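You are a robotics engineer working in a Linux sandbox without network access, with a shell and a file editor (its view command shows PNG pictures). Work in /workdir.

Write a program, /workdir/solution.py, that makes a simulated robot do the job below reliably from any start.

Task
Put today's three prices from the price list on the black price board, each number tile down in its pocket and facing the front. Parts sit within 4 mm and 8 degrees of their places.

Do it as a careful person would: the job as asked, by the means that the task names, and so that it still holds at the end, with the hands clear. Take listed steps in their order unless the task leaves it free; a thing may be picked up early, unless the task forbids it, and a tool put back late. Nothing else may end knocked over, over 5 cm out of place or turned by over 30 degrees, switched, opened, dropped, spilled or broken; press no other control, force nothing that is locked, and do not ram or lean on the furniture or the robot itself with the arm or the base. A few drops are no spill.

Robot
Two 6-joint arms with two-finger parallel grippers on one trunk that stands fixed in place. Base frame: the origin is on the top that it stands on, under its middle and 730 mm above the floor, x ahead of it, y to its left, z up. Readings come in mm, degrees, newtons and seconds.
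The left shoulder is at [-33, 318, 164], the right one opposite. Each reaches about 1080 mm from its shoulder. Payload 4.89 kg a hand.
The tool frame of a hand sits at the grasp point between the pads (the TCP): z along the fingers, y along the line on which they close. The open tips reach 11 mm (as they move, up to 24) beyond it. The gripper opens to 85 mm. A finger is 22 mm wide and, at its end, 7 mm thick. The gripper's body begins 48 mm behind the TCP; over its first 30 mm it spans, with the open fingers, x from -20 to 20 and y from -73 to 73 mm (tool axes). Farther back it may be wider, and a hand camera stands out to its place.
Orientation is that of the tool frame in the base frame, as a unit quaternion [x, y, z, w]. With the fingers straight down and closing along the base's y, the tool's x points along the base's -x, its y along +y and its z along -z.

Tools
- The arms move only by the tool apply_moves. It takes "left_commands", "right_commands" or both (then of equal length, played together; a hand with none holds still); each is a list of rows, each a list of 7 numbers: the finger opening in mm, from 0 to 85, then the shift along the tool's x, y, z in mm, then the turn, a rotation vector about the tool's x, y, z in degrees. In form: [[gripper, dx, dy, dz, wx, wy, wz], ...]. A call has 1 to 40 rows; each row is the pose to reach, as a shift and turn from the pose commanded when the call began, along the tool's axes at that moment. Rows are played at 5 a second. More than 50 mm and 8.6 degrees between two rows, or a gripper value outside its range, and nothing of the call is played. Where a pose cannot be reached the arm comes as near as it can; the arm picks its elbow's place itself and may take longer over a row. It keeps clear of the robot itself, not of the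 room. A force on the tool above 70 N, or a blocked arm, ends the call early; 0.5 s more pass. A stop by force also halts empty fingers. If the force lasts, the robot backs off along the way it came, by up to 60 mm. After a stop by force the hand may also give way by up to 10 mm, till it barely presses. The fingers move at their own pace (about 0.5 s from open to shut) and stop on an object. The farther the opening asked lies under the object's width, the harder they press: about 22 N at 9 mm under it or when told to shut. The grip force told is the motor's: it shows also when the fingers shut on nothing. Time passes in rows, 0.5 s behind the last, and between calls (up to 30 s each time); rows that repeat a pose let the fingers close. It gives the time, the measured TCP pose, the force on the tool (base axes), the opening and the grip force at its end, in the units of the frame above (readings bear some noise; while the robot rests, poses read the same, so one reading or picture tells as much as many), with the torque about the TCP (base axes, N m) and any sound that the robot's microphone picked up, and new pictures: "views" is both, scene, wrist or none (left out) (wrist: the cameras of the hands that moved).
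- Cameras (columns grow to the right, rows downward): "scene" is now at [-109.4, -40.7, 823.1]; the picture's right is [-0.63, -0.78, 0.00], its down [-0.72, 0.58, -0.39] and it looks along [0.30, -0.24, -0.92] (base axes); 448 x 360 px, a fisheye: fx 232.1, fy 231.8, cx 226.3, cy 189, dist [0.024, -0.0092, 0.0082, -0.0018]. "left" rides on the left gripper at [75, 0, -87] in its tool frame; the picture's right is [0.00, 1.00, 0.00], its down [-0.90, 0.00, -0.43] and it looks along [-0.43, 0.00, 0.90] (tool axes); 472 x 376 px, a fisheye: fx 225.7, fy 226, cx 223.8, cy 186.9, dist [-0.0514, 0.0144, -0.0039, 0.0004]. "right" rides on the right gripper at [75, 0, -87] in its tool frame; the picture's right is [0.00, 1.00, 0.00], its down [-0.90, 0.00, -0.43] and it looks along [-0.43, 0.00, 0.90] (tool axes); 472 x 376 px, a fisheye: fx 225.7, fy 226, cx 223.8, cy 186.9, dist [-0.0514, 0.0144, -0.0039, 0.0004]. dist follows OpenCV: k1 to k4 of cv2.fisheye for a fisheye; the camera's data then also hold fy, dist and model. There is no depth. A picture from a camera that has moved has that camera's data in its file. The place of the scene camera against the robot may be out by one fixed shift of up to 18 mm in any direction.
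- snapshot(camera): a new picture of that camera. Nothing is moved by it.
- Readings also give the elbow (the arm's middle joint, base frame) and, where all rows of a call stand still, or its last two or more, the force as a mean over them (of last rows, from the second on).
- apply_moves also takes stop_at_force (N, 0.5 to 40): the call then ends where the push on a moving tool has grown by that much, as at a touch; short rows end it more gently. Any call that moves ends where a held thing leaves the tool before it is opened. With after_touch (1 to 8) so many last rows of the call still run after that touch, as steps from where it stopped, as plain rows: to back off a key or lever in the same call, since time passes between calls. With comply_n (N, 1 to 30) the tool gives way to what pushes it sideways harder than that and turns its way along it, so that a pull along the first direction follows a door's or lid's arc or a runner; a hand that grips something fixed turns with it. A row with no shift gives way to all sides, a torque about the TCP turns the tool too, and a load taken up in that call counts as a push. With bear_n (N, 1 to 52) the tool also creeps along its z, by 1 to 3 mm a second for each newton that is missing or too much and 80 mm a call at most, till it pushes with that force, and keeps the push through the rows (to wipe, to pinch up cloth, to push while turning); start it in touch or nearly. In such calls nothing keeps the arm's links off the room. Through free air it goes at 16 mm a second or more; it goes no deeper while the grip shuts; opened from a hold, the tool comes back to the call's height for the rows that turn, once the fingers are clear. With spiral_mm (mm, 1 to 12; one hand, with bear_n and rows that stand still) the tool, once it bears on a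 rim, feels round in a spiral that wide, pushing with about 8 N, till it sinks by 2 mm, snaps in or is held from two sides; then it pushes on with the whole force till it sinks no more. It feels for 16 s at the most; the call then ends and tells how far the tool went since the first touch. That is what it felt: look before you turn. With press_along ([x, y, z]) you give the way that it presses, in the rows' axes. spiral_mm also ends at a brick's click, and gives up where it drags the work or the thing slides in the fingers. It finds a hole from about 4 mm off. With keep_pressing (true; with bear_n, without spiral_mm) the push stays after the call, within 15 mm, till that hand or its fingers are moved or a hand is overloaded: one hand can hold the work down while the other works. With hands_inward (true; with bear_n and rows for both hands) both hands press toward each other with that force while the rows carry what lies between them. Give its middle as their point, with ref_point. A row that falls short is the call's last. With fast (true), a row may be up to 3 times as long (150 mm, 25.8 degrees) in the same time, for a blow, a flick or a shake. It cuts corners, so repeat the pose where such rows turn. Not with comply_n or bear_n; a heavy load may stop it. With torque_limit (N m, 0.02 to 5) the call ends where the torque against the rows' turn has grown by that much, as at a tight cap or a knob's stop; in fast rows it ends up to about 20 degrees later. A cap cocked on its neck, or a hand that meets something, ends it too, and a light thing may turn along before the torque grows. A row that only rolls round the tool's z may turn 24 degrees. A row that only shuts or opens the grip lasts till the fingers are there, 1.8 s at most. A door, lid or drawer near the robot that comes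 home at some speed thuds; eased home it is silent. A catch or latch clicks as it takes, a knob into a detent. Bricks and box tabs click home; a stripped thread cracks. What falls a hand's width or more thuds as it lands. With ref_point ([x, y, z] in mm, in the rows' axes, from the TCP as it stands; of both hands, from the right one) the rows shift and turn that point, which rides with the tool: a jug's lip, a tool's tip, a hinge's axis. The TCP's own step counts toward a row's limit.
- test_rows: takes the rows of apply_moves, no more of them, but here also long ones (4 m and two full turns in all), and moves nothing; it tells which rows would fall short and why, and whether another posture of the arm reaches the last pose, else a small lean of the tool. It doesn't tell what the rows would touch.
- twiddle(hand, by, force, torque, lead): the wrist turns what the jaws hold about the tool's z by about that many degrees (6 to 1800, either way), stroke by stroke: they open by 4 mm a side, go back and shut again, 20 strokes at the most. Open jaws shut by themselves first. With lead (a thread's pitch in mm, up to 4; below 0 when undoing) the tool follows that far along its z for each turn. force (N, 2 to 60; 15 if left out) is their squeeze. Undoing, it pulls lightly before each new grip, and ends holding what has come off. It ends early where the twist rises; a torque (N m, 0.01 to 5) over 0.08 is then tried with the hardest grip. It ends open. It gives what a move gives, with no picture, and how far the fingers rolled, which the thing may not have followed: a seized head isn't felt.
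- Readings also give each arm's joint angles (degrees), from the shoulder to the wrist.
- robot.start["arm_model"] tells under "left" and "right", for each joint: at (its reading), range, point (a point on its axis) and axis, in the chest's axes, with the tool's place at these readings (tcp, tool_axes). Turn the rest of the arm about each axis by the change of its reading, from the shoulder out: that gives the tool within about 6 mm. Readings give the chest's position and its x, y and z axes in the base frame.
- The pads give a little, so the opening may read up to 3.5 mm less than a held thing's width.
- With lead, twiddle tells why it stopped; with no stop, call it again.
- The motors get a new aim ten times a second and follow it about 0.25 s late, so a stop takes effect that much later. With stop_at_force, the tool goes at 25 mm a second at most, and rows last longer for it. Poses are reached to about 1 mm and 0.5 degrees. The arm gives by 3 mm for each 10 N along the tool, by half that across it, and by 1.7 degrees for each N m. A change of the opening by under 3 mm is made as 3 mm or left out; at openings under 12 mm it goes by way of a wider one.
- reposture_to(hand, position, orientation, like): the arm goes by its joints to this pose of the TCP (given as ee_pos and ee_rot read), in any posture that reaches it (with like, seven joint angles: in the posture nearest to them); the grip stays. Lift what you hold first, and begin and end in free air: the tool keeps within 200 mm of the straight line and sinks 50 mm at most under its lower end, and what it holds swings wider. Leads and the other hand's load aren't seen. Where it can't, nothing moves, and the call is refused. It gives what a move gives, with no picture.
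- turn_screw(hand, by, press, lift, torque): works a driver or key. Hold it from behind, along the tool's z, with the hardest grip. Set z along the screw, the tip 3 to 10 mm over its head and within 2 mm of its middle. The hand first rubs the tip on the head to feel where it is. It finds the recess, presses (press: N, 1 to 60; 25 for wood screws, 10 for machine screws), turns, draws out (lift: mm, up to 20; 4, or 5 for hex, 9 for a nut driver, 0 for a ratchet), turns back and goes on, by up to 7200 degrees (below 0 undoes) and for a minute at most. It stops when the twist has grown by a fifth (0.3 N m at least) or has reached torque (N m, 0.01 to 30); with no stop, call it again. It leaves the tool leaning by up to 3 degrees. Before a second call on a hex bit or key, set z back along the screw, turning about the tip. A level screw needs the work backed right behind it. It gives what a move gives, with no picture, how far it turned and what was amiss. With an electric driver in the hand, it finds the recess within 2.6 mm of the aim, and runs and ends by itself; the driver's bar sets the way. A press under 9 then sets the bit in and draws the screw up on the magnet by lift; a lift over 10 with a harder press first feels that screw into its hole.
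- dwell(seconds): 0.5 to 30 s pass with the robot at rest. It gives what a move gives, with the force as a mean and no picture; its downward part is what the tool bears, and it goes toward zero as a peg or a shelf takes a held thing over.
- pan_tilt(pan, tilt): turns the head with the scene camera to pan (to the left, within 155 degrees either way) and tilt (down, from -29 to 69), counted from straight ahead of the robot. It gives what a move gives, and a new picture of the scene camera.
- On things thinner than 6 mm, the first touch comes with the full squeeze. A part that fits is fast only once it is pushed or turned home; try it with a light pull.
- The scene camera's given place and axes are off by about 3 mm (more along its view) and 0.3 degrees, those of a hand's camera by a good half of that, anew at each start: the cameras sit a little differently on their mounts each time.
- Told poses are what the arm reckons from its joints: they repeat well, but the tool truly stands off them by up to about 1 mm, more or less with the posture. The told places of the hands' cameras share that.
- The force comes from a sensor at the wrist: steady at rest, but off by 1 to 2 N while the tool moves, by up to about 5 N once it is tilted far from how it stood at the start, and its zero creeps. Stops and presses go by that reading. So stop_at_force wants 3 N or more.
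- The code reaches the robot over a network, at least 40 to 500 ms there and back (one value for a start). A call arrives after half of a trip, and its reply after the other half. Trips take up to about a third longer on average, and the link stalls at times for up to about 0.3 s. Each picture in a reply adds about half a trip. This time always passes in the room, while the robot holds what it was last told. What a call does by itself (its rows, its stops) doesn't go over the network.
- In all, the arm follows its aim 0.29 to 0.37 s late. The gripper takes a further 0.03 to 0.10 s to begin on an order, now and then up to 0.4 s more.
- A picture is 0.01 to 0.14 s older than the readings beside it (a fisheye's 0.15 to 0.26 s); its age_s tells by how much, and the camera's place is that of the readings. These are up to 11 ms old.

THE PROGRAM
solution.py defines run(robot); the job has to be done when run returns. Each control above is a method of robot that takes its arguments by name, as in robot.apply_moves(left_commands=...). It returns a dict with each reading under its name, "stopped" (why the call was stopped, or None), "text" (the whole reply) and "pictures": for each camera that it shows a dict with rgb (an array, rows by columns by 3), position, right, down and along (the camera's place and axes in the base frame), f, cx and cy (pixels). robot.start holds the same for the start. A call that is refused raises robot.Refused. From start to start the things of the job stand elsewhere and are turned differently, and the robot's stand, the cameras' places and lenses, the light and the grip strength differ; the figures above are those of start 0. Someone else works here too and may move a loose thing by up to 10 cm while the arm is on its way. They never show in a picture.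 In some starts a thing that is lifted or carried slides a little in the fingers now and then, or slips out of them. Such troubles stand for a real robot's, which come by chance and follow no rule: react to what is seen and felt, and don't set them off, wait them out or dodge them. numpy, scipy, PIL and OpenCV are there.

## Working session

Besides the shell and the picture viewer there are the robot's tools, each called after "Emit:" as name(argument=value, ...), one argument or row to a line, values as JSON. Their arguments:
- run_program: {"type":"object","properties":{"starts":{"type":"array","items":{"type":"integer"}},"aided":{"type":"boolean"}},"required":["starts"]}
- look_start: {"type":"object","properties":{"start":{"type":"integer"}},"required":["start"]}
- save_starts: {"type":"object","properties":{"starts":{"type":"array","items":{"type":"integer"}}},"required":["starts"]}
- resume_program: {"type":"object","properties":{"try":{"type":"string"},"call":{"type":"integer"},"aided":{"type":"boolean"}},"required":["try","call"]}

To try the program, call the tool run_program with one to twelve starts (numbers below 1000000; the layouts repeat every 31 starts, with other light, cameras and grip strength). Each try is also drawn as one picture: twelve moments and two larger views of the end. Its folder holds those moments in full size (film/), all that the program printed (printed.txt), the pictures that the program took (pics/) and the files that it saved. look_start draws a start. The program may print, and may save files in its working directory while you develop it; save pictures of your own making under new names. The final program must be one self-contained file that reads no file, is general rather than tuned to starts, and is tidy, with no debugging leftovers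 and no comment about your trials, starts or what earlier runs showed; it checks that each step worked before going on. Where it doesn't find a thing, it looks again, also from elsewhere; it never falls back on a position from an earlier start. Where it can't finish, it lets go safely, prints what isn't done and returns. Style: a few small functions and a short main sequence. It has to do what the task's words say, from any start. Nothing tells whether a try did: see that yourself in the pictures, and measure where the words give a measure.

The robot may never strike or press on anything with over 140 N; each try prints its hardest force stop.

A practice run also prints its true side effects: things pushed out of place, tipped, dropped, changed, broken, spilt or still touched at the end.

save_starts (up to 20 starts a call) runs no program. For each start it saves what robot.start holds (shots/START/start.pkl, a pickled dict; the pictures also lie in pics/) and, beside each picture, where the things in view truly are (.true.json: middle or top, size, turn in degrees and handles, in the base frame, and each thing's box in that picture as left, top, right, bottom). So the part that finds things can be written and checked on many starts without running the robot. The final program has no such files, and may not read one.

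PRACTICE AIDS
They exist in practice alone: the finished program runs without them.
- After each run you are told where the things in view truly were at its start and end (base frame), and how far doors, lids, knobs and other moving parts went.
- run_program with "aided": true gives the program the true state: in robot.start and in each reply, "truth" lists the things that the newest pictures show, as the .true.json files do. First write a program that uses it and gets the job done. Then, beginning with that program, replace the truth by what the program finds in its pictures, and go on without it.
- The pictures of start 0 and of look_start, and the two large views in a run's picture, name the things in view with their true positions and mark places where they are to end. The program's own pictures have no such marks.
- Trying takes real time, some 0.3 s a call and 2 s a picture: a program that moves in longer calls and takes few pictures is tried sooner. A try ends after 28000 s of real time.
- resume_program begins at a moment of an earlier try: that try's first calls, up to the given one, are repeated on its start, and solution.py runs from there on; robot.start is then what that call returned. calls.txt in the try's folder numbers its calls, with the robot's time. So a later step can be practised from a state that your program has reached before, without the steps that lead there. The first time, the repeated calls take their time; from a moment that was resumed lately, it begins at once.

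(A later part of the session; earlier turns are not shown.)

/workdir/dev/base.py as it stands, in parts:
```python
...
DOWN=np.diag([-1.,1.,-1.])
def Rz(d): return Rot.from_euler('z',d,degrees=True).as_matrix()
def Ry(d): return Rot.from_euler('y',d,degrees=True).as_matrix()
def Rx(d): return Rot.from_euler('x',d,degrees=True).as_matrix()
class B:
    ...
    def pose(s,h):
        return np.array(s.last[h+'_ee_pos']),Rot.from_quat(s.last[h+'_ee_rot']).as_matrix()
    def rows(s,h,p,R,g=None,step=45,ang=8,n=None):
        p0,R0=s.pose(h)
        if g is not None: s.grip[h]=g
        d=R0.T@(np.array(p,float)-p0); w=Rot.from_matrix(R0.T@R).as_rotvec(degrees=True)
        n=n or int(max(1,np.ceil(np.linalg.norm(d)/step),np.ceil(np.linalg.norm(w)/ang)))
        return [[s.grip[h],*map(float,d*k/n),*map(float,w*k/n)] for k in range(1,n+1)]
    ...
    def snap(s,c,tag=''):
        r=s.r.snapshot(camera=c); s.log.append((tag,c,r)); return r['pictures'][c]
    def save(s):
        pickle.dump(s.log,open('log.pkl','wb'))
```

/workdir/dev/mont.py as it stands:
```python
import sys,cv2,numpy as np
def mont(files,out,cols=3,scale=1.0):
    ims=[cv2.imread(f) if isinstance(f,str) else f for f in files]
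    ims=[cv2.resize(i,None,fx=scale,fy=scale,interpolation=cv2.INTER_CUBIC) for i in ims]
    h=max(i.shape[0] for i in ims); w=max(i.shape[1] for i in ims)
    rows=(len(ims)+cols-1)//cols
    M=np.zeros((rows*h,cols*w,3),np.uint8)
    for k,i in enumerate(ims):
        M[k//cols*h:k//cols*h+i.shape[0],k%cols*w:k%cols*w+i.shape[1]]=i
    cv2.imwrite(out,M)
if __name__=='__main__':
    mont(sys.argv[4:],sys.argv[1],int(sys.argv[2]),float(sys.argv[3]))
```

View /workdir/view/a.png

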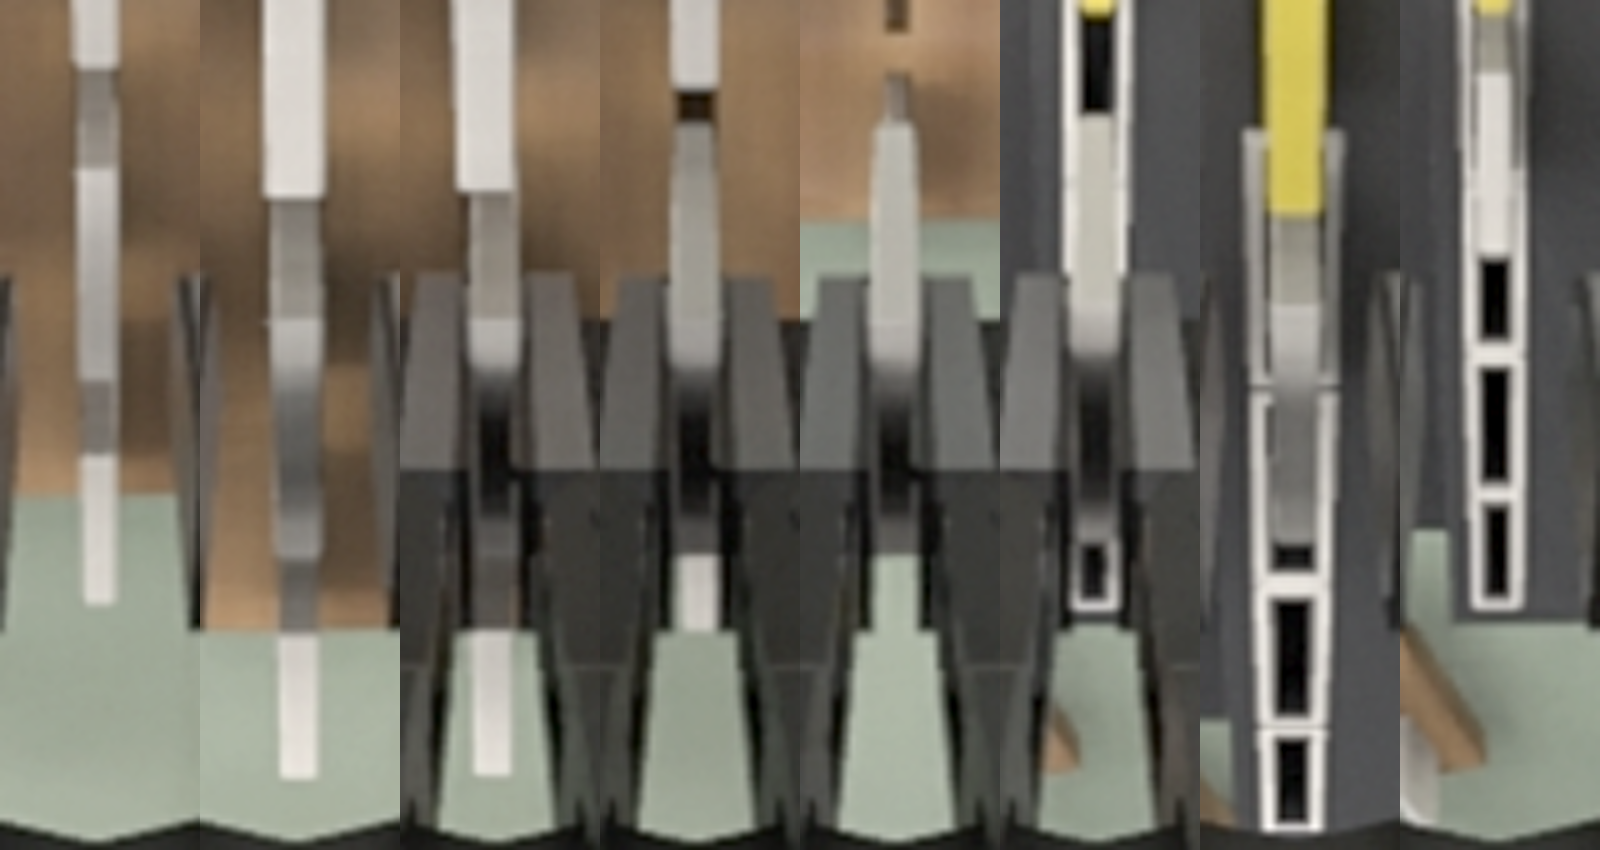

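```bash
cd /workdir; cat dev/base.py > solution.py; cat >> solution.py <<'E'
import io,contextlib
def face(c,yaw,lean,z):
    R=Rz(yaw)@Rx(-lean)@Rz(-90)@DOWN
    return np.array([c[0],c[1],z-11.])-13*R[:,2],R
def run(robot):
    b=B(robot); L='left'; up=np.array([0,0,1.]); out=[]
    def go(*a,**k):
        with contextlib.redirect_stdout(io.StringIO()): return b.go(*a,**k)
    def T(): return b.last['truth']
    def rel(tag,name):
        p,R=b.pose(L); c=[t for t in T() if t['name']==name]
        t=min(c,key=lambda t:np.linalg.norm(np.array(t['centre'])-p)) if c else None
        out.append((tag,b.last['t'],b.last['left_opening'],t and (R.T@(np.array(t['centre'])-p)).round(1).tolist(),t and (t['centre'],t['yaw'],t['tilt']),b.last['stopped']))
    go(L,(300,100,300),Rz(-90)@DOWN,g=18,views='wrist')
    pl=[t for t in T() if 'list' in t['name']]
    first={(t['name'],tuple(t['centre'])) for t in T()}
    for name in ['two','zero','three','four','two']:
        name='number %s tile'%name
        go(L,(300,100,250),Rz(-90)@DOWN,g=18,views='wrist')
        c=[t for t in T() if t['name']==name and t['tilt']<5 and abs(t['centre'][2]-32)<2]
        if not c: continue
        t=max(c,key=lambda t:t['centre'][0]-t['centre'][1])
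        p,R=face(t['centre'],t['yaw']+90,0,57)
        go(L,p+150*up,R); go(L,p+35*up,R,views='wrist'); rel('pre',name)
        if out[-1][3] is None or np.hypot(*out[-1][3][:2])>3: continue
        go(L,p,R,stop_at_force=8); go(L,p,R,g=0,hold=3); rel('grip',name)
        go(L,p+150*up,R); rel('up',name)
        go(L,(250,-150,220),Rz(-90)@DOWN); rel('far',name)
        go(L,p+150*up,R); rel('back',name)
        go(L,p+40*up,R,views='wrist'); rel('hover',name)
        if b.last['left_opening']>2:
            go(L,p-5*up,R,step=4,stop_at_force=5); rel('down',name)
        go(L,*b.pose(L),g=18,hold=3); go(L,p+150*up,R); rel('left',name)
    pickle.dump(out,open('out.pkl','wb'))
E
```

```text
(no output)
```

Emit:
run_program(
  starts=[1,2,3,4,5,6,7,8,9,10,12,13],
  aided=true,
)

```text
start 1: the program ran to its end; ended at 144 s after 61 calls; force stops 0; side effects: none; picture: runs/008_start1/film.png
truly, at the start (base frame, mm): number two tile middle [382.0, 136.0, 32.0], turned -100.0 degrees; number four tile middle [327.0, 146.0, 32.0], turned -100.0 degrees; number five tile middle [381.0, -326.0, 32.0], turned -90.0 degrees; number zero tile middle [443.0, 171.0, 32.0], turned -100.0 degrees; number one tile middle [389.0, 181.0, 32.0], turned -100.0 degrees; number nine tile middle [271.0, -325.0, 32.0], turned -90.0 degrees; number zero tile middle [436.0, 127.0, 32.0], turned -100.0 degrees; number zero tile middle [428.0, 83.0, 32.0], turned -100.0 degrees; number eight tile middle [325.0, -415.0, 32.0], turned -90.0 degrees; number seven tile middle [326.0, -370.0, 32.0], turned -90.0 degrees; number five tile middle [381.0, -371.0, 32.0], turned -90.0 degrees; number six tile middle [380.0, -416.0, 32.0], turned -90.0 degrees;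 price list middle [586.0, -209.0, 133.0], turned -98.0 degrees; number three tile middle [374.0, 92.0, 32.0], turned -100.0 degrees; number six tile middle [326.0, -325.0, 32.0], turned -90.0 degrees; tile holder middle [326.0, -370.0, 9.0], turned -90.0 degrees
truly, at the end (base frame, mm): number two tile middle [382.0, 136.0, 32.0], turned -100.0 degrees; number four tile middle [327.0, 146.0, 32.0], turned -100.0 degrees; number five tile middle [381.0, -326.0, 32.0], turned -90.0 degrees; number zero tile middle [444.0, 171.0, 32.0], turned -100.0 degrees; number one tile middle [389.0, 181.0, 32.0], turned -100.0 degrees; number nine tile middle [271.0, -325.0, 32.0], turned -90.0 degrees; number zero tile middle [436.0, 127.0, 32.0], turned -100.0 degrees; number zero tile middle [428.0, 81.0, 32.0], turned -100.0 degrees; number eight tile middle [325.0, -415.0, 32.0], turned -90.0 degrees; number seven tile middle [326.0, -370.0, 32.0], turned -90.0 degrees; number five tile middle [381.0, -371.0, 32.0], turned -90.0 degrees; number three tile middle [374.0, 91.0, 32.0], turned -100.0 degrees; number three tile middle [335.0, 190.0, 32.0], turned -100.0 degrees; tile holder middle [382.0, 136.0, 9.0], turned -100.0 degrees; number six tile middle [380.0, -416.0, 32.0], turned -90.0 degrees; price list middle [586.0, -209.0, 133.0], turned -98.0 degrees

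start 2: the program ran to its end; ended at 125 s after 61 calls; force stops 0; side effects: none; picture: runs/008_start2/film.png
truly, at the start (base frame, mm): number two tile middle [269.0, 45.0, 32.0], turned -128.0 degrees; number four tile middle [225.0, 78.0, 32.0], turned -128.0 degrees; number five tile middle [382.0, -509.0, 32.0], turned -120.0 degrees; number zero tile middle [340.0, 47.0, 32.0], turned -128.0 degrees; number one tile middle [296.0, 80.0, 32.0], turned -128.0 degrees; number nine tile middle [287.0, -455.0, 32.0], turned -120.0 degrees; number zero tile middle [312.0, 11.0, 32.0], turned -128.0 degrees; number zero tile middle [285.0, -25.0, 32.0], turned -128.0 degrees; number eight tile middle [290.0, -560.0, 32.0], turned -120.0 degrees; number seven tile middle [312.0, -521.0, 32.0], turned -120.0 degrees; number five tile middle [360.0, -548.0, 32.0], turned -120.0 degrees; price list middle [593.0, -277.0, 133.0], turned -94.0 degrees; number three tile middle [241.0, 9.0, 32.0], turned -128.0 degrees; tile holder middle [269.0, 45.0, 9.0], turned -128.0 degrees
truly, at the end (base frame, mm): number two tile middle [269.0, 45.0, 32.0], turned -128.0 degrees; number four tile middle [225.0, 77.0, 32.0], turned -128.0 degrees; number five tile middle [382.0, -509.0, 32.0], turned -120.0 degrees; number zero tile middle [340.0, 46.0, 32.0], turned -128.0 degrees; number one tile middle [296.0, 80.0, 32.0], turned -128.0 degrees; number nine tile middle [287.0, -455.0, 32.0], turned -120.0 degrees; number zero tile middle [312.0, 11.0, 32.0], turned -128.0 degrees; number zero tile middle [285.0, -25.0, 32.0], turned -128.0 degrees; number eight tile middle [290.0, -560.0, 32.0], turned -120.0 degrees; number seven tile middle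 [312.0, -521.0, 32.0], turned -120.0 degrees; number five tile middle [360.0, -548.0, 32.0], turned -120.0 degrees; number three tile middle [253.0, 114.0, 32.0], turned -128.0 degrees; tile holder middle [269.0, 45.0, 9.0], turned -128.0 degrees

start 3: the program ran to its end; ended at 124 s after 61 calls; force stops 0; side effects: none; picture: runs/008_start3/film.png
truly, at the start (base frame, mm): number two tile middle [310.0, 88.0, 32.0], turned -93.0 degrees; number four tile middle [256.0, 91.0, 32.0], turned -93.0 degrees; number five tile middle [332.0, -425.0, 32.0], turned -96.0 degrees; number zero tile middle [368.0, 130.0, 32.0], turned -93.0 degrees; number one tile middle [313.0, 133.0, 32.0], turned -93.0 degrees; number nine tile middle [223.0, -414.0, 32.0], turned -96.0 degrees; number zero tile middle [365.0, 85.0, 32.0], turned -93.0 degrees; number zero tile middle [363.0, 40.0, 32.0], turned -93.0 degrees; number eight tile middle [268.0, -509.0, 32.0], turned -96.0 degrees; number seven tile middle [273.0, -464.0, 32.0], turned -96.0 degrees; number five tile middle [327.0, -470.0, 32.0], turned -96.0 degrees; number three tile middle [308.0, 43.0, 32.0], turned -93.0 degrees; tile holder middle [310.0, 88.0, 9.0], turned -93.0 degrees; number three tile middle [258.0, 136.0, 32.0], turned -93.0 degrees; price list middle [532.0, -301.0, 133.0], turned -77.0 degrees
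truly, at the end (base frame, mm): number two tile middle [310.0, 87.0, 32.0], turned -93.0 degrees; number four tile middle [255.0, 91.0, 32.0], turned -93.0 degrees; number five tile middle [332.0, -425.0, 32.0], turned -96.0 degrees; number zero tile middle [367.0, 130.0, 32.0], turned -93.0 degrees; number one tile middle [313.0, 133.0, 32.0], turned -93.0 degrees; number nine tile middle [223.0, -414.0, 32.0], turned -96.0 degrees; number zero tile middle [365.0, 85.0, 32.0], turned -93.0 degrees; number zero tile middle [363.0, 39.0, 32.0], turned -93.0 degrees; number eight tile middle [268.0, -509.0, 32.0], turned -96.0 degrees; number seven tile middle [273.0, -464.0, 32.0], turned -96.0 degrees; number five tile middle [327.0, -470.0, 32.0], turned -96.0 degrees; number three tile middle [307.0, 43.0, 32.0], turned -93.0 degrees; number three tile middle [258.0, 136.0, 32.0], turned -93.0 degrees; tile holder middle [310.0, 88.0, 9.0], turned -93.0 degrees

start 4: the program ran to its end; ended at 119 s after 49 calls; force stops 0; side effects: none; picture: runs/008_start4/film.png
truly, at the start (base frame, mm): number two tile middle [270.0, 136.0, 32.0], turned -72.0 degrees; number four tile middle [218.0, 118.0, 32.0], turned -72.0 degrees; number five tile middle [303.0, -314.0, 32.0], turned -83.0 degrees; number zero tile middle [308.0, 195.0, 32.0], turned -72.0 degrees; number one tile middle [256.0, 178.0, 32.0], turned -72.0 degrees; number nine tile middle [194.0, -327.0, 32.0], turned -83.0 degrees; number zero tile middle [322.0, 153.0, 32.0], turned -72.0 degrees; number zero tile middle [336.0, 110.0, 32.0], turned -72.0 degrees; number eight tile middle [259.0, -410.0, 32.0], turned -83.0 degrees; number seven tile middle [254.0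, -365.0, 32.0], turned -83.0 degrees; number five tile middle [308.0, -358.0, 32.0], turned -83.0 degrees; price list middle [464.0, -193.0, 133.0], turned -88.0 degrees; number three tile middle [284.0, 93.0, 32.0], turned -72.0 degrees; number six tile middle [314.0, -403.0, 32.0], turned -83.0 degrees; tile holder middle [270.0, 136.0, 9.0], turned -72.0 degrees; number six tile middle [248.0, -320.0, 32.0], turned -83.0 degrees
truly, at the end (base frame, mm): number two tile middle [273.0, 136.0, 32.0], turned -72.0 degrees; number four tile middle [223.0, 100.0, 34.0], turned -72.0 degrees; number five tile middle [303.0, -314.0, 32.0], turned -83.0 degrees; number zero tile middle [309.0, 195.0, 32.0], turned -72.0 degrees; number one tile middle [256.0, 178.0, 32.0], turned -72.0 degrees; number nine tile middle [194.0, -327.0, 32.0], turned -83.0 degrees; number zero tile middle [323.0, 153.0, 32.0], turned -72.0 degrees; number zero tile middle [337.0, 110.0, 32.0], turned -72.0 degrees; number eight tile middle [259.0, -410.0, 32.0], turned -83.0 degrees; number seven tile middle [254.0, -365.0, 32.0], turned -83.0 degrees; number five tile middle [308.0, -358.0, 32.0], turned -83.0 degrees; number three tile middle [284.0, 92.0, 32.0], turned -72.0 degrees; tile holder middle [270.0, 135.0, 9.0], turned -72.0 degrees; number three tile middle [204.0, 161.0, 32.0], turned -72.0 degrees; price list middle [464.0, -193.0, 133.0], turned -88.0 degrees; number six tile middle [314.0, -403.0, 32.0], turned -83.0 degrees

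start 5: the program ran to its end; ended at 122 s after 61 calls; force stops 0; side effects: none; picture: runs/008_start5/film.png
truly, at the start (base frame, mm): number two tile middle [339.0, 76.0, 32.0], turned -82.0 degrees; number four tile middle [285.0, 68.0, 32.0], turned -82.0 degrees; number five tile middle [370.0, -437.0, 32.0], turned -81.0 degrees; number zero tile middle [387.0, 129.0, 32.0], turned -82.0 degrees; number one tile middle [333.0, 121.0, 32.0], turned -82.0 degrees; number nine tile middle [261.0, -454.0, 32.0], turned -81.0 degrees; number zero tile middle [394.0, 84.0, 32.0], turned -82.0 degrees; number zero tile middle [400.0, 40.0, 32.0], turned -82.0 degrees; number eight tile middle [329.0, -534.0, 32.0], turned -81.0 degrees; number seven tile middle [322.0, -490.0, 32.0], turned -81.0 degrees; number five tile middle [377.0, -481.0, 32.0], turned -81.0 degrees; number three tile middle [346.0, 32.0, 32.0], turned -82.0 degrees; price list middle [553.0, -139.0, 133.0], turned -95.0 degrees; tile holder middle [339.0, 76.0, 9.0], turned -82.0 degrees; number three tile middle [278.0, 112.0, 32.0], turned -82.0 degrees
truly, at the end (base frame, mm): number two tile middle [339.0, 76.0, 32.0], turned -82.0 degrees; number four tile middle [285.0, 68.0, 32.0], turned -82.0 degrees; number five tile middle [370.0, -437.0, 32.0], turned -81.0 degrees; number zero tile middle [387.0, 128.0, 32.0], turned -82.0 degrees; number one tile middle [332.0, 121.0, 32.0], turned -82.0 degrees; number nine tile middle [261.0, -454.0, 32.0], turned -81.0 degrees; number zero tile middle [393.0, 84.0, 32.0], turned -82.0 degrees; number zero tile middle [400.0, 39.0, 32.0], turned -82.0 degrees; number eight tile middle [329.0, -534.0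, 32.0], turned -81.0 degrees; number seven tile middle [322.0, -490.0, 32.0], turned -81.0 degrees; number five tile middle [377.0, -481.0, 32.0], turned -81.0 degrees; number three tile middle [345.0, 31.0, 32.0], turned -82.0 degrees; number three tile middle [278.0, 113.0, 32.0], turned -82.0 degrees; tile holder middle [339.0, 76.0, 9.0], turned -82.0 degrees; price list middle [553.0, -139.0, 133.0], turned -95.0 degrees

start 6: the program ran to its end; ended at 149 s after 61 calls; force stops 0; side effects: none; picture: runs/008_start6/film.png
truly, at the start (base frame, mm): number two tile middle [286.0, 67.0, 32.0], turned -53.0 degrees; number four tile middle [242.0, 34.0, 32.0], turned -53.0 degrees; number five tile middle [327.0, -410.0, 32.0], turned -88.0 degrees; number zero tile middle [302.0, 136.0, 32.0], turned -53.0 degrees; number one tile middle [259.0, 103.0, 32.0], turned -53.0 degrees; number nine tile middle [217.0, -414.0, 32.0], turned -88.0 degrees; number zero tile middle [330.0, 100.0, 32.0], turned -53.0 degrees; number zero tile middle [357.0, 64.0, 32.0], turned -53.0 degrees; number eight tile middle [275.0, -502.0, 32.0], turned -88.0 degrees; number seven tile middle [273.0, -457.0, 32.0], turned -88.0 degrees; number five tile middle [328.0, -455.0, 32.0], turned -88.0 degrees; number three tile middle [313.0, 31.0, 32.0], turned -53.0 degrees; price list middle [564.0, -182.0, 133.0], turned -84.0 degrees; tile holder middle [286.0, 67.0, 9.0], turned -53.0 degrees; number three tile middle [215.0, 70.0, 32.0], turned -53.0 degrees
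truly, at the end (base frame, mm): number two tile middle [287.0, 67.0, 32.0], turned -53.0 degrees; number four tile middle [242.0, 34.0, 32.0], turned -53.0 degrees; number five tile middle [327.0, -410.0, 32.0], turned -88.0 degrees; number zero tile middle [303.0, 136.0, 32.0], turned -53.0 degrees; number one tile middle [259.0, 103.0, 32.0], turned -53.0 degrees; number nine tile middle [217.0, -414.0, 32.0], turned -88.0 degrees; number zero tile middle [330.0, 100.0, 32.0], turned -53.0 degrees; number zero tile middle [358.0, 64.0, 32.0], turned -53.0 degrees; number eight tile middle [275.0, -502.0, 32.0], turned -88.0 degrees; number seven tile middle [273.0, -457.0, 32.0], turned -88.0 degrees; number five tile middle [328.0, -455.0, 32.0], turned -88.0 degrees; number three tile middle [314.0, 31.0, 32.0], turned -53.0 degrees; number three tile middle [215.0, 70.0, 32.0], turned -53.0 degrees; tile holder middle [286.0, 67.0, 9.0], turned -53.0 degrees; price list middle [564.0, -182.0, 133.0], turned -84.0 degrees

start 7: the program ran to its end; ended at 132 s after 60 calls; force stops 0; side effects: none; picture: runs/008_start7/film.png
truly, at the start (base frame, mm): number two tile middle [372.0, 122.0, 32.0], turned -91.0 degrees; number four tile middle [317.0, 123.0, 32.0], turned -91.0 degrees; number five tile middle [350.0, -366.0, 32.0], turned -73.0 degrees; number zero tile middle [428.0, 166.0, 32.0], turned -91.0 degrees; number one tile middle [373.0, 167.0, 32.0], turned -91.0 degrees; number nine tile middle [245.0, -398.0, 32.0], turned -73.0 degrees; number zero tile middle [427.0, 121.0, 32.0], turned -91.0 degrees; number zero tile middle [426.0, 76.0, 32.0], turned -91.0 degrees; number eight tile middle [324.0, -468.0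, 32.0], turned -73.0 degrees; number seven tile middle [311.0, -425.0, 32.0], turned -73.0 degrees; number five tile middle [363.0, -410.0, 32.0], turned -73.0 degrees; price list middle [578.0, -209.0, 133.0], turned -82.0 degrees; number three tile middle [371.0, 77.0, 32.0], turned -91.0 degrees; tile holder middle [372.0, 122.0, 9.0], turned -91.0 degrees; number three tile middle [318.0, 168.0, 32.0], turned -91.0 degrees
truly, at the end (base frame, mm): number two tile middle [372.0, 122.0, 32.0], turned -91.0 degrees; number four tile middle [317.0, 123.0, 32.0], turned -91.0 degrees; number five tile middle [350.0, -366.0, 32.0], turned -73.0 degrees; number zero tile middle [428.0, 166.0, 32.0], turned -91.0 degrees; number one tile middle [373.0, 167.0, 32.0], turned -91.0 degrees; number nine tile middle [245.0, -398.0, 32.0], turned -73.0 degrees; number zero tile middle [427.0, 121.0, 32.0], turned -91.0 degrees; number zero tile middle [282.0, -116.0, 83.0], turned -79.0 degrees; number eight tile middle [324.0, -468.0, 32.0], turned -73.0 degrees; number seven tile middle [311.0, -425.0, 32.0], turned -73.0 degrees; number five tile middle [363.0, -410.0, 32.0], turned -73.0 degrees; number three tile middle [371.0, 77.0, 32.0], turned -91.0 degrees; number three tile middle [318.0, 168.0, 32.0], turned -91.0 degrees; tile holder middle [372.0, 122.0, 9.0], turned -91.0 degrees; price list middle [578.0, -209.0, 133.0], turned -82.0 degrees

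start 8: the program ran to its end; ended at 132 s after 61 calls; force stops 0; side effects: none; picture: runs/008_start8/film.png
truly, at the start (base frame, mm): number two tile middle [195.0, 169.0, 32.0], turned -111.0 degrees; number four tile middle [144.0, 189.0, 32.0], turned -111.0 degrees; number five tile middle [333.0, -356.0, 32.0], turned -111.0 degrees; number zero tile middle [262.0, 191.0, 32.0], turned -111.0 degrees; number one tile middle [211.0, 211.0, 32.0], turned -111.0 degrees; number nine tile middle [231.0, -316.0, 32.0], turned -111.0 degrees; number zero tile middle [246.0, 149.0, 32.0], turned -111.0 degrees; number zero tile middle [230.0, 107.0, 32.0], turned -111.0 degrees; number eight tile middle [249.0, -420.0, 32.0], turned -111.0 degrees; number seven tile middle [266.0, -378.0, 32.0], turned -111.0 degrees; number five tile middle [317.0, -398.0, 32.0], turned -111.0 degrees; price list middle [485.0, -154.0, 133.0], turned -87.0 degrees; number six tile middle [301.0, -440.0, 32.0], turned -111.0 degrees; number six tile middle [282.0, -336.0, 32.0], turned -111.0 degrees; tile holder middle [266.0, -378.0, 9.0], turned -111.0 degrees
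truly, at the end (base frame, mm): number two tile middle [196.0, 170.0, 32.0], turned -110.0 degrees; number four tile middle [145.0, 188.0, 32.0], turned -111.0 degrees; number five tile middle [333.0, -356.0, 32.0], turned -111.0 degrees; number zero tile middle [263.0, 191.0, 32.0], turned -111.0 degrees; number one tile middle [212.0, 211.0, 32.0], turned -111.0 degrees; number nine tile middle [231.0, -316.0, 32.0], turned -111.0 degrees; number zero tile middle [247.0, 149.0, 32.0], turned -111.0 degrees; number zero tile middle [231.0, 108.0, 32.0], turned -111.0 degrees; number eight tile middle [249.0, -420.0, 32.0], turned -111.0 degrees; number seven tile middle [266.0, -378.0, 32.0], turned -111.0 degrees; number five tile middle [317.0, -398.0, 32.0], turned -111.0 degrees; number three tile middle [160.0, 230.0, 32.0], turned -111.0 degrees; tile holder middle [196.0, 169.0, 9.0], turned -111.0 degrees; number six tile middle [301.0, -440.0, 32.0], turned -111.0 degrees; price list middle [485.0, -154.0, 133.0], turned -87.0 degrees; number six tile middle [282.0, -336.0, 32.0], turned -111.0 degrees

start 9: the program ran to its end; ended at 147 s after 61 calls; force stops 0; side effects: none; picture: runs/008_start9/film.png
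truly, at the start (base frame, mm): number two tile middle [363.0, 163.0, 32.0], turned -95.0 degrees; number four tile middle [308.0, 167.0, 32.0], turned -95.0 degrees; number five tile middle [395.0, -345.0, 32.0], turned -79.0 degrees; number zero tile middle [422.0, 203.0, 32.0], turned -95.0 degrees; number one tile middle [367.0, 208.0, 32.0], turned -95.0 degrees; number nine tile middle [287.0, -366.0, 32.0], turned -79.0 degrees; number zero tile middle [418.0, 158.0, 32.0], turned -95.0 degrees; number zero tile middle [414.0, 114.0, 32.0], turned -95.0 degrees; number eight tile middle [359.0, -444.0, 32.0], turned -79.0 degrees; number seven tile middle [350.0, -399.0, 32.0], turned -79.0 degrees; number five tile middle [404.0, -389.0, 32.0], turned -79.0 degrees; price list middle [582.0, -47.0, 133.0], turned -90.0 degrees; number three tile middle [360.0, 118.0, 32.0], turned -95.0 degrees; tile holder middle [363.0, 163.0, 9.0], turned -95.0 degrees; number six tile middle [413.0, -433.0, 32.0], turned -79.0 degrees; number three tile middle [312.0, 212.0, 32.0], turned -95.0 degrees
truly, at the end (base frame, mm): number two tile middle [364.0, 163.0, 32.0], turned -95.0 degrees; number four tile middle [308.0, 168.0, 32.0], turned -95.0 degrees; number five tile middle [395.0, -345.0, 32.0], turned -79.0 degrees; number zero tile middle [422.0, 203.0, 32.0], turned -95.0 degrees; number one tile middle [367.0, 208.0, 32.0], turned -95.0 degrees; number nine tile middle [287.0, -366.0, 32.0], turned -79.0 degrees; number zero tile middle [418.0, 158.0, 32.0], turned -95.0 degrees; number zero tile middle [414.0, 114.0, 32.0], turned -95.0 degrees; number eight tile middle [359.0, -444.0, 32.0], turned -79.0 degrees; number seven tile middle [350.0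, -399.0, 32.0], turned -79.0 degrees; number five tile middle [404.0, -389.0, 32.0], turned -79.0 degrees; number three tile middle [360.0, 118.0, 32.0], turned -95.0 degrees; number three tile middle [312.0, 212.0, 32.0], turned -95.0 degrees; tile holder middle [363.0, 163.0, 9.0], turned -95.0 degrees; price list middle [582.0, -47.0, 133.0], turned -90.0 degrees; number six tile middle [413.0, -433.0, 32.0], turned -79.0 degrees

start 10: the program ran to its end; ended at 138 s after 61 calls; force stops 0; side effects: none; picture: runs/008_start10/film.png
truly, at the start (base frame, mm): number two tile middle [227.0, 73.0, 32.0], turned -98.0 degrees; number four tile middle [172.0, 80.0, 32.0], turned -98.0 degrees; number five tile middle [299.0, -466.0, 32.0], turned -79.0 degrees; number zero tile middle [287.0, 110.0, 32.0], turned -98.0 degrees; number one tile middle [233.0, 117.0, 32.0], turned -98.0 degrees; number nine tile middle [191.0, -486.0, 32.0], turned -79.0 degrees; number zero tile middle [281.0, 65.0, 32.0], turned -98.0 degrees; number zero tile middle [275.0, 20.0, 32.0], turned -98.0 degrees; number eight tile middle [262.0, -564.0, 32.0], turned -79.0 degrees; number seven tile middle [253.0, -520.0, 32.0], turned -79.0 degrees; number five tile middle [308.0, -510.0, 32.0], turned -79.0 degrees; price list middle [503.0, -123.0, 133.0], turned -88.0 degrees; number three tile middle [220.0, 28.0, 32.0], turned -98.0 degrees; tile holder middle [227.0, 73.0, 9.0], turned -98.0 degrees; number three tile middle [178.0, 125.0, 32.0], turned -98.0 degrees
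truly, at the end (base frame, mm): number two tile middle [225.0, 72.0, 32.0], turned -98.0 degrees; number four tile middle [171.0, 80.0, 32.0], turned -99.0 degrees; number five tile middle [299.0, -466.0, 32.0], turned -79.0 degrees; number zero tile middle [287.0, 110.0, 32.0], turned -98.0 degrees; number one tile middle [232.0, 117.0, 32.0], turned -98.0 degrees; number nine tile middle [191.0, -486.0, 32.0], turned -79.0 degrees; number zero tile middle [280.0, 65.0, 32.0], turned -98.0 degrees; number zero tile middle [274.0, 21.0, 32.0], turned -98.0 degrees; number eight tile middle [262.0, -564.0, 32.0], turned -79.0 degrees; number seven tile middle [253.0, -520.0, 32.0], turned -79.0 degrees; number five tile middle [308.0, -510.0, 32.0], turned -79.0 degrees; number three tile middle [219.0, 28.0, 32.0], turned -98.0 degrees; number three tile middle [178.0, 125.0, 32.0], turned -98.0 degrees; tile holder middle [226.0, 73.0, 9.0], turned -98.0 degrees; price list middle [503.0, -123.0, 133.0], turned -88.0 degrees

start 12: the program ran to its end; ended at 131 s after 61 calls; force stops 0; side effects: none; picture: runs/008_start12/film.png
truly, at the start (base frame, mm): number two tile middle [304.0, 51.0, 32.0], turned -123.0 degrees; number four tile middle [258.0, 80.0, 32.0], turned -123.0 degrees; number five tile middle [434.0, -471.0, 32.0], turned -84.0 degrees; number zero tile middle [375.0, 59.0, 32.0], turned -123.0 degrees; number one tile middle [328.0, 88.0, 32.0], turned -123.0 degrees; number nine tile middle [324.0, -483.0, 32.0], turned -84.0 degrees; number zero tile middle [350.0, 21.0, 32.0], turned -123.0 degrees; number zero tile middle [326.0, -17.0, 32.0], turned -123.0 degrees; number eight tile middle [389.0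, -567.0, 32.0], turned -84.0 degrees; number seven tile middle [384.0, -522.0, 32.0], turned -84.0 degrees; number five tile middle [439.0, -516.0, 32.0], turned -84.0 degrees; price list middle [579.0, -174.0, 133.0], turned -94.0 degrees; number three tile middle [280.0, 13.0, 32.0], turned -123.0 degrees; tile holder middle [304.0, 51.0, 9.0], turned -123.0 degrees; number three tile middle [282.0, 118.0, 32.0], turned -123.0 degrees
truly, at the end (base frame, mm): number two tile middle [305.0, 51.0, 32.0], turned -123.0 degrees; number four tile middle [258.0, 80.0, 32.0], turned -123.0 degrees; number five tile middle [434.0, -471.0, 32.0], turned -84.0 degrees; number zero tile middle [374.0, 59.0, 32.0], turned -123.0 degrees; number one tile middle [328.0, 88.0, 32.0], turned -123.0 degrees; number nine tile middle [324.0, -483.0, 32.0], turned -84.0 degrees; number zero tile middle [350.0, 21.0, 32.0], turned -123.0 degrees; number zero tile middle [327.0, -17.0, 32.0], turned -123.0 degrees; number eight tile middle [389.0, -567.0, 32.0], turned -84.0 degrees; number seven tile middle [384.0, -522.0, 32.0], turned -84.0 degrees; number five tile middle [439.0, -516.0, 32.0], turned -84.0 degrees; number three tile middle [280.0, 12.0, 32.0], turned -123.0 degrees; number three tile middle [282.0, 118.0, 32.0], turned -123.0 degrees; tile holder middle [304.0, 51.0, 9.0], turned -123.0 degrees; price list middle [579.0, -174.0, 133.0], turned -94.0 degrees

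start 13: the program ran to its end; ended at 127 s after 61 calls; force stops 0; side effects: none; picture: runs/008_start13/film.png
truly, at the start (base frame, mm): number two tile middle [312.0, 75.0, 32.0], turned -112.0 degrees; number four tile middle [261.0, 95.0, 32.0], turned -112.0 degrees; number five tile middle [364.0, -416.0, 32.0], turned -118.0 degrees; number zero tile middle [380.0, 96.0, 32.0], turned -112.0 degrees; number one tile middle [329.0, 116.0, 32.0], turned -112.0 degrees; number nine tile middle [266.0, -365.0, 32.0], turned -118.0 degrees; number zero tile middle [363.0, 54.0, 32.0], turned -112.0 degrees; number zero tile middle [346.0, 12.0, 32.0], turned -112.0 degrees; number eight tile middle [273.0, -471.0, 32.0], turned -118.0 degrees; number seven tile middle [294.0, -431.0, 32.0], turned -118.0 degrees; number five tile middle [343.0, -456.0, 32.0], turned -118.0 degrees; price list middle [547.0, -116.0, 133.0], turned -93.0 degrees; number three tile middle [295.0, 33.0, 32.0], turned -112.0 degrees; tile holder middle [312.0, 75.0, 9.0], turned -112.0 degrees; number three tile middle [278.0, 137.0, 32.0], turned -112.0 degrees
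truly, at the end (base frame, mm): number two tile middle [314.0, 75.0, 32.0], turned -112.0 degrees; number four tile middle [262.0, 95.0, 32.0], turned -112.0 degrees; number five tile middle [364.0, -416.0, 32.0], turned -118.0 degrees; number zero tile middle [381.0, 95.0, 32.0], turned -112.0 degrees; number one tile middle [330.0, 116.0, 32.0], turned -112.0 degrees; number nine tile middle [266.0, -365.0, 32.0], turned -118.0 degrees; number zero tile middle [364.0, 54.0, 32.0], turned -112.0 degrees; number zero tile middle [348.0, 11.0, 32.0], turned -112.0 degrees; number eight tile middle [273.0, -471.0, 32.0], turned -118.0 degrees; number seven tile middle [294.0, -431.0, 32.0], turned -118.0 degrees; number five tile middle [343.0, -456.0, 32.0], turned -118.0 degrees; number three tile middle [297.0, 33.0, 32.0], turned -112.0 degrees; number three tile middle [279.0, 137.0, 32.0], turned -112.0 degrees; tile holder middle [313.0, 74.0, 9.0], turned -112.0 degrees; price list middle [547.0, -116.0, 133.0], turned -93.0 degrees
```

```bash
cd /workdir; python3 - <<'E'
import pickle,numpy as np
for s in [1,2,3,4,5,6,7,8,9,10,12,13]:
    out=pickle.load(open(f'runs/008_start{s}/out.pkl','rb'))
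    line=[]; prev=None
    for tag,t,op,rel,tr,st in out:
        if tag=='grip': prev=np.array(rel); line.append('|')
        elif tag in('up','far','back','hover') and rel:
            d=np.array(rel)-prev
            if np.abs(d).max()>1.3 or tr[2]>1: line.append(f'{tag}@{t}:{d.round(1).tolist()} tilt{tr[2]} op{op}')
            prev=np.array(rel)
        elif tag=='left' and tr and abs(tr[0][2]-32)>0: line.append(f'LEFT{tr}')
    print(s,' '.join(line))
E
```

```text
1 | | | | |
2 | | | | far@90.3:[-0.6, -0.2, 1.6] tilt0 op4.8 |
3 | | | | |
4 | | | | up@104.0:[-18.3, -1.3, 145.8] tilt90 op0.0 far@106.8:[269.2, -25.5, 12.5] tilt90 op0.0 back@109.7:[-269.8, 25.3, -9.6] tilt90 op0.0 hover@111.7:[-0.1, 1.6, -110.4] tilt90 op0.0 LEFT([223.0, 100.0, 34.0], -72.0, 90)
5 | | | | |
6 | | | | |
7 | | back@46.1:[-78.5, -54.5, 106.7] tilt14 op0.0 hover@48.4:[123.7, 54.5, -66.7] tilt0 op0.0 | | |
8 | | | | far@94.7:[0.6, 1.1, 1.7] tilt0 op4.8 |
9 | | up@46.0:[-0.0, 0.4, 2.4] tilt1 op4.8 | far@77.2:[0.7, -0.4, 3.4] tilt0 op4.8 hover@82.1:[-0.8, -0.4, 2.8] tilt0 op4.8 | |
10 | | | | |
12 | | | | far@94.2:[0.4, -0.1, 1.8] tilt0 op4.7 |
13 | | | | |
```

```bash
cd /workdir; cat dev/base.py > solution.py; cat >> solution.py <<'E'
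import io,contextlib
def face(c,yaw,lean,z):
    R=Rz(yaw)@Rx(-lean)@Rz(-90)@DOWN
    return np.array([c[0],c[1],z-11.])-13*R[:,2],R
def run(robot):
    b=B(robot); L='left'; up=np.array([0,0,1.]); out=[]; P=lambda *a:out.append(' '.join(map(str,a)))
    def go(*a,**k):
        with contextlib.redirect_stdout(io.StringIO()): return b.go(*a,**k)
    def rel(rows,**k):
        b.last=robot.apply_moves(left_commands=[[b.grip[L],*map(float,r),0,0,0] for r in rows],**k); return b.last
    R=Rz(-90)@DOWN
    go(L,(330,-60,260),Ry(-45)@DOWN,g=0); b.snap(L,'list')
    go(L,(380,-120,260),Ry(-50)@DOWN,g=0); b.snap(L,'list')
    go(L,(400,200,260),R,g=0); b.snap(L,'list')
    go(L,(400,330,60),R,g=0)
    for g in (0,18,32,44,62):
        go(L,(400,330,32),R,g=g,hold=4)
        r=go(L,(400,330,10),R,step=2,stop_at_force=4); P('tip',g,r['left_ee_pos'],r['left_wrist_force'],r['stopped'] and r['stopped'][:20])
    go(L,(400,330,200),R,g=18)
    # repeatability with the commanded pose tracked
    p0,R0=b.pose(L); cum=np.zeros(3); rng=np.random.default_rng(0)
    for k in range(14):
        d=rng.normal(size=3)*(20 if k<6 else .6); d=np.clip(d,-28,28); cum+=d
        rel([d]*3); P('rep',d.round(1),(R0.T@(b.pose(L)[0]-p0)-cum).round(2),Rot.from_matrix(R0.T@b.pose(L)[1]).as_rotvec(degrees=True).round(2))
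    go(L,(150,144,160),Ry(-15)@DOWN); go(L,(130,144,90),Ry(-20)@DOWN); b.snap(L,'digits')
    go(L,(178,144,200),R)
    p,R=face((123,147),-3,0,57)
    go(L,p+150*up,R,g=18); go(L,p+35*up,R); go(L,p,R,stop_at_force=8); go(L,p,R,g=0,hold=4); go(L,p+150*up,R)
    q,Q=face((337.75,-206.8),0.3,0,92+50)
    go(L,q+70*up,Q); 
    for ax in (0,1):
        for o in (-2.5,-2,-1.5,-1,-.5,0,.5,1,1.5,2,2.5):
            d=np.zeros(3); d[ax]=o
            go(L,q+d+9*up,Q); r=go(L,q+d-7*up,Q,step=2,hold=0,stop_at_force=4)
            P('peck',ax,o,(b.pose(L)[0]-q).round(1),r['left_wrist_force'],r['stopped'] and r['stopped'][:20])
    go(L,q+9*up,Q); go(L,q-20*up,Q,step=2,stop_at_force=4); go(L,*b.pose(L),g=18,hold=3); go(L,q+60*up,Q)
    go(L,q+60*up+[-70,0,0],Q); b.snap(L,'verify')
    go(L,(420,150,400),DOWN)
    # right arm back, then the right holder's digits
    h='right'
    for deg,rad,z in ((0,270,600),(110,None,None),(120,None,None)):
        p0,R0=b.pose(h); n=int(np.ceil(abs(deg)/6)) or 10; base=np.array([60,-420.,0]); v=p0-base; r0=np.hypot(*v[:2]); rows=[]
        for k in range(1,n+1):
            f=k/n; u=v.copy()
            if rad: u[:2]*=1+(rad/r0-1)*f; u[2]+=(z-v[2])*f
            rows.append([15,*map(float,R0.T@(base+Rz(deg*f)@u-p0)),0,0,-deg*f])
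        b.last=robot.apply_moves(right_commands=rows+rows[-1:]*2)
    P(b.last['right_joint angles'],b.last['right_ee_pos'],b.last['right_ee_rot'])
    r=robot.pan_tilt(pan=0,tilt=66); b.log.append(('scene','scene',r))
    go(L,(250,-200,250),Rz(-45)@DOWN)
    go(L,(200,-300,130),Rz(-50)@Ry(-15)@DOWN); b.snap(L,'digits')
    go(L,(260,-360,130),Rz(-30)@Ry(-5)@DOWN); b.snap(L,'digits')
    go(L,(250,-200,250),Rz(-45)@DOWN)
    b.save(); open('out.txt','w').write('\n'.join(out))
E
```

```text
(no output)
```

Emit:
run_program(
  starts=[0],
)

```text
start 0: the program ran to its end; ended at 191 s after 103 calls; force stops 0; side effects: none; picture: runs/009_start0/film.png
truly, at the start (base frame, mm): number two tile middle [178.0, 144.0, 32.0], turned -93.0 degrees; number four tile middle [123.0, 147.0, 32.0], turned -93.0 degrees; number five tile middle [273.0, -351.0, 32.0], turned -70.0 degrees; number zero tile middle [235.0, 187.0, 32.0], turned -93.0 degrees; number one tile middle [180.0, 189.0, 32.0], turned -93.0 degrees; number nine tile middle [170.0, -389.0, 32.0], turned -70.0 degrees; number zero tile middle [233.0, 142.0, 32.0], turned -93.0 degrees; number zero tile middle [231.0, 97.0, 32.0], turned -93.0 degrees; number eight tile middle [252.0, -454.0, 32.0], turned -70.0 degrees; number seven tile middle [237.0, -412.0, 32.0], turned -70.0 degrees; number five tile middle [288.0, -393.0, 32.0], turned -70.0 degrees; price list middle [578.0, -98.0, 133.0], turned -98.0 degrees; number three tile middle [176.0, 99.0, 32.0], turned -93.0 degrees; tile holder middle [178.0, 144.0, 9.0], turned -93.0 degrees
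truly, at the end (base frame, mm): number two tile middle [178.0, 144.0, 32.0], turned -93.0 degrees; number four tile middle [337.0, -208.0, 105.0], turned -90.0 degrees; number five tile middle [273.0, -351.0, 32.0], turned -70.0 degrees; number one tile middle [180.0, 189.0, 32.0], turned -93.0 degrees; number nine tile middle [170.0, -389.0, 32.0], turned -70.0 degrees; number zero tile middle [233.0, 142.0, 32.0], turned -93.0 degrees; number zero tile middle [230.0, 97.0, 32.0], turned -93.0 degrees; number eight tile middle [252.0, -454.0, 32.0], turned -70.0 degrees; number seven tile middle [237.0, -412.0, 32.0], turned -70.0 degrees; number five tile middle [288.0, -393.0, 32.0], turned -70.0 degrees; number six tile middle [221.0, -370.0, 32.0], turned -70.0 degrees; tile holder middle [237.0, -412.0, 9.0], turned -70.0 degrees; number six tile middle [304.0, -435.0, 32.0], turned -70.0 degrees; price list middle [578.0, -98.0, 133.0], turned -98.0 degrees; number three tile middle [176.0, 99.0, 32.0], turned -93.0 degrees; tile holder middle [178.0, 144.0, 9.0], turned -93.0 degrees
```

```bash
cd /workdir; d=$(ls -d runs/* | tail -1); echo $d; cat $d/out.txt; python3 dev/mont.py view/a.png 4 1 $(ls $d/pics/*.png | tail -n +4)
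```

```text
runs/009_start0
tip 0 [399.8, 330.0, 23.6] [0.3, 0.7, 0.4] stopped in row 6 (le
tip 18 [399.7, 330.0, 24.1] [0.5, -0.1, 0.7] stopped in row 7 (le
tip 32 [400.3, 330.2, 23.3] [-1.0, -0.2, 0.7] stopped in row 7 (le
tip 44 [399.9, 330.0, 21.7] [-0.6, 0.8, 0.3] stopped in row 7 (le
tip 62 [400.0, 330.0, 18.4] [-0.2, 0.3, 0.4] stopped in row 10 (l
rep [ 2.5 -2.6 12.8] [ 0.09 -0.29  0.48] [0. 0. 0.]
rep [  2.1 -10.7   7.2] [0.14 0.1  0.23] [0.   0.   0.08]
rep [ 26.1  18.9 -14.1] [0.15 0.33 0.4 ] [0.   0.   0.08]
rep [-25.3 -12.5   0.8] [0.19 0.04 0.49] [0.   0.   0.08]
rep [-28.   -4.4 -24.9] [0.03 0.21 0.14] [0. 0. 0.]
rep [-14.6 -10.9  -6.3] [-0.2  -0.51  0.67] [0.   0.   0.08]
rep [ 0.2  0.6 -0.1] [-0.44  0.56  0.75] [0.   0.   0.08]
rep [ 0.8 -0.4  0.2] [-0.46  0.05  0.54] [0.   0.   0.08]
rep [ 0.5  0.1 -0.4] [-0.2   0.49  0.38] [0.   0.   0.08]
rep [-0.6 -0.3  0.1] [-0.35  0.37  0.15] [0.   0.   0.08]
rep [-0.6 -0.1 -0.1] [0.25 0.5  0.25] [0.   0.   0.08]
rep [0.3 0.1 0.2] [-0.07  0.37  0.04] [0.   0.   0.08]
rep [-0.4 -0.1  0.5] [0.12 0.25 0.56] [0.   0.   0.08]
rep [ 0.9 -0.8  0.9] [-0.08  0.3   0.75] [0.   0.   0.08]
peck 0 -2.5 [-2.4 -0.1  2.1] [-0.2, 0.2, -0.2] stopped in row 7 (le
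peck 0 -2 [-2.4  0.2  1.9] [-0.3, 0.5, 0.4] stopped in row 6 (le
peck 0 -1.5 [-1.2  0.   1.1] [0.5, 0.6, 0.1] stopped in row 7 (le
peck 0 -1 [-1.2  0.   1. ] [-0.2, -0.3, -0.3] stopped in row 7 (le
peck 0 -0.5 [-0.8 -0.8 -0.1] [0.2, -0.7, -0.8] stopped in row 8 (le
peck 0 0 [ 0.4 -0.4  0.3] [0.4, -1.3, -1.3] stopped in row 8 (le
peck 0 0.5 [0.4 0.2 0.9] [0.3, -1.3, 0.1] stopped in row 8 (le
peck 0 1 [ 0.4 -0.6  0.5] [0.3, -0.3, 0.1] stopped in row 8 (le
peck 0 1.5 [2.2 0.2 2. ] [-0.1, 0.3, -0.5] stopped in row 6 (le
peck 0 2 [1.9 0.  1.8] [-0.5, 0.0, -0.6] stopped in row 6 (le
peck 0 2.5 [ 2.6 -0.2  2.2] [-0.2, 0.9, 0.2] stopped in row 7 (le
peck 1 -2.5 [-0.1 -2.1  0.8] [-0.5, 0.7, 0.2] stopped in row 7 (le
peck 1 -2 [ 0.1 -2.   0.8] [0.4, 0.9, 0.2] stopped in row 7 (le
peck 1 -1.5 [ 0.1 -1.4  0.3] [-0.2, 1.1, -0.7] stopped in row 7 (le
peck 1 -1 [ 0.1 -1.2 -7.2] [0.2, 0.5, -0.1] None
peck 1 -0.5 [-0.4 -0.4 -6.2] [0.3, -1.5, 0.1] None
peck 1 0 [ 0.1 -0.2  0.7] [0.1, -0.8, 0.0] stopped in row 7 (le
peck 1 0.5 [0.4 0.1 0.4] [-1.0, -0.9, -1.2] stopped in row 8 (le
peck 1 1 [0.1 1.9 2.1] [-0.1, 0.5, 0.1] stopped in row 7 (le
peck 1 1.5 [-0.4  1.4  6.1] [0.2, 0.0, 0.4] stopped in row 4 (le
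peck 1 2 [0.6 1.7 6.3] [0.3, 0.1, 0.1] stopped in row 5 (le
peck 1 2.5 [-0.1  2.3  6.1] [-0.2, 0.4, -0.3] stopped in row 3 (le
[127.1, -19.7, 0.0, 65.0, 45.2, 89.8, -103.1] [-189.2, -314.0, 597.8] [0.906, 0.423, -0.001, 0.002]
```

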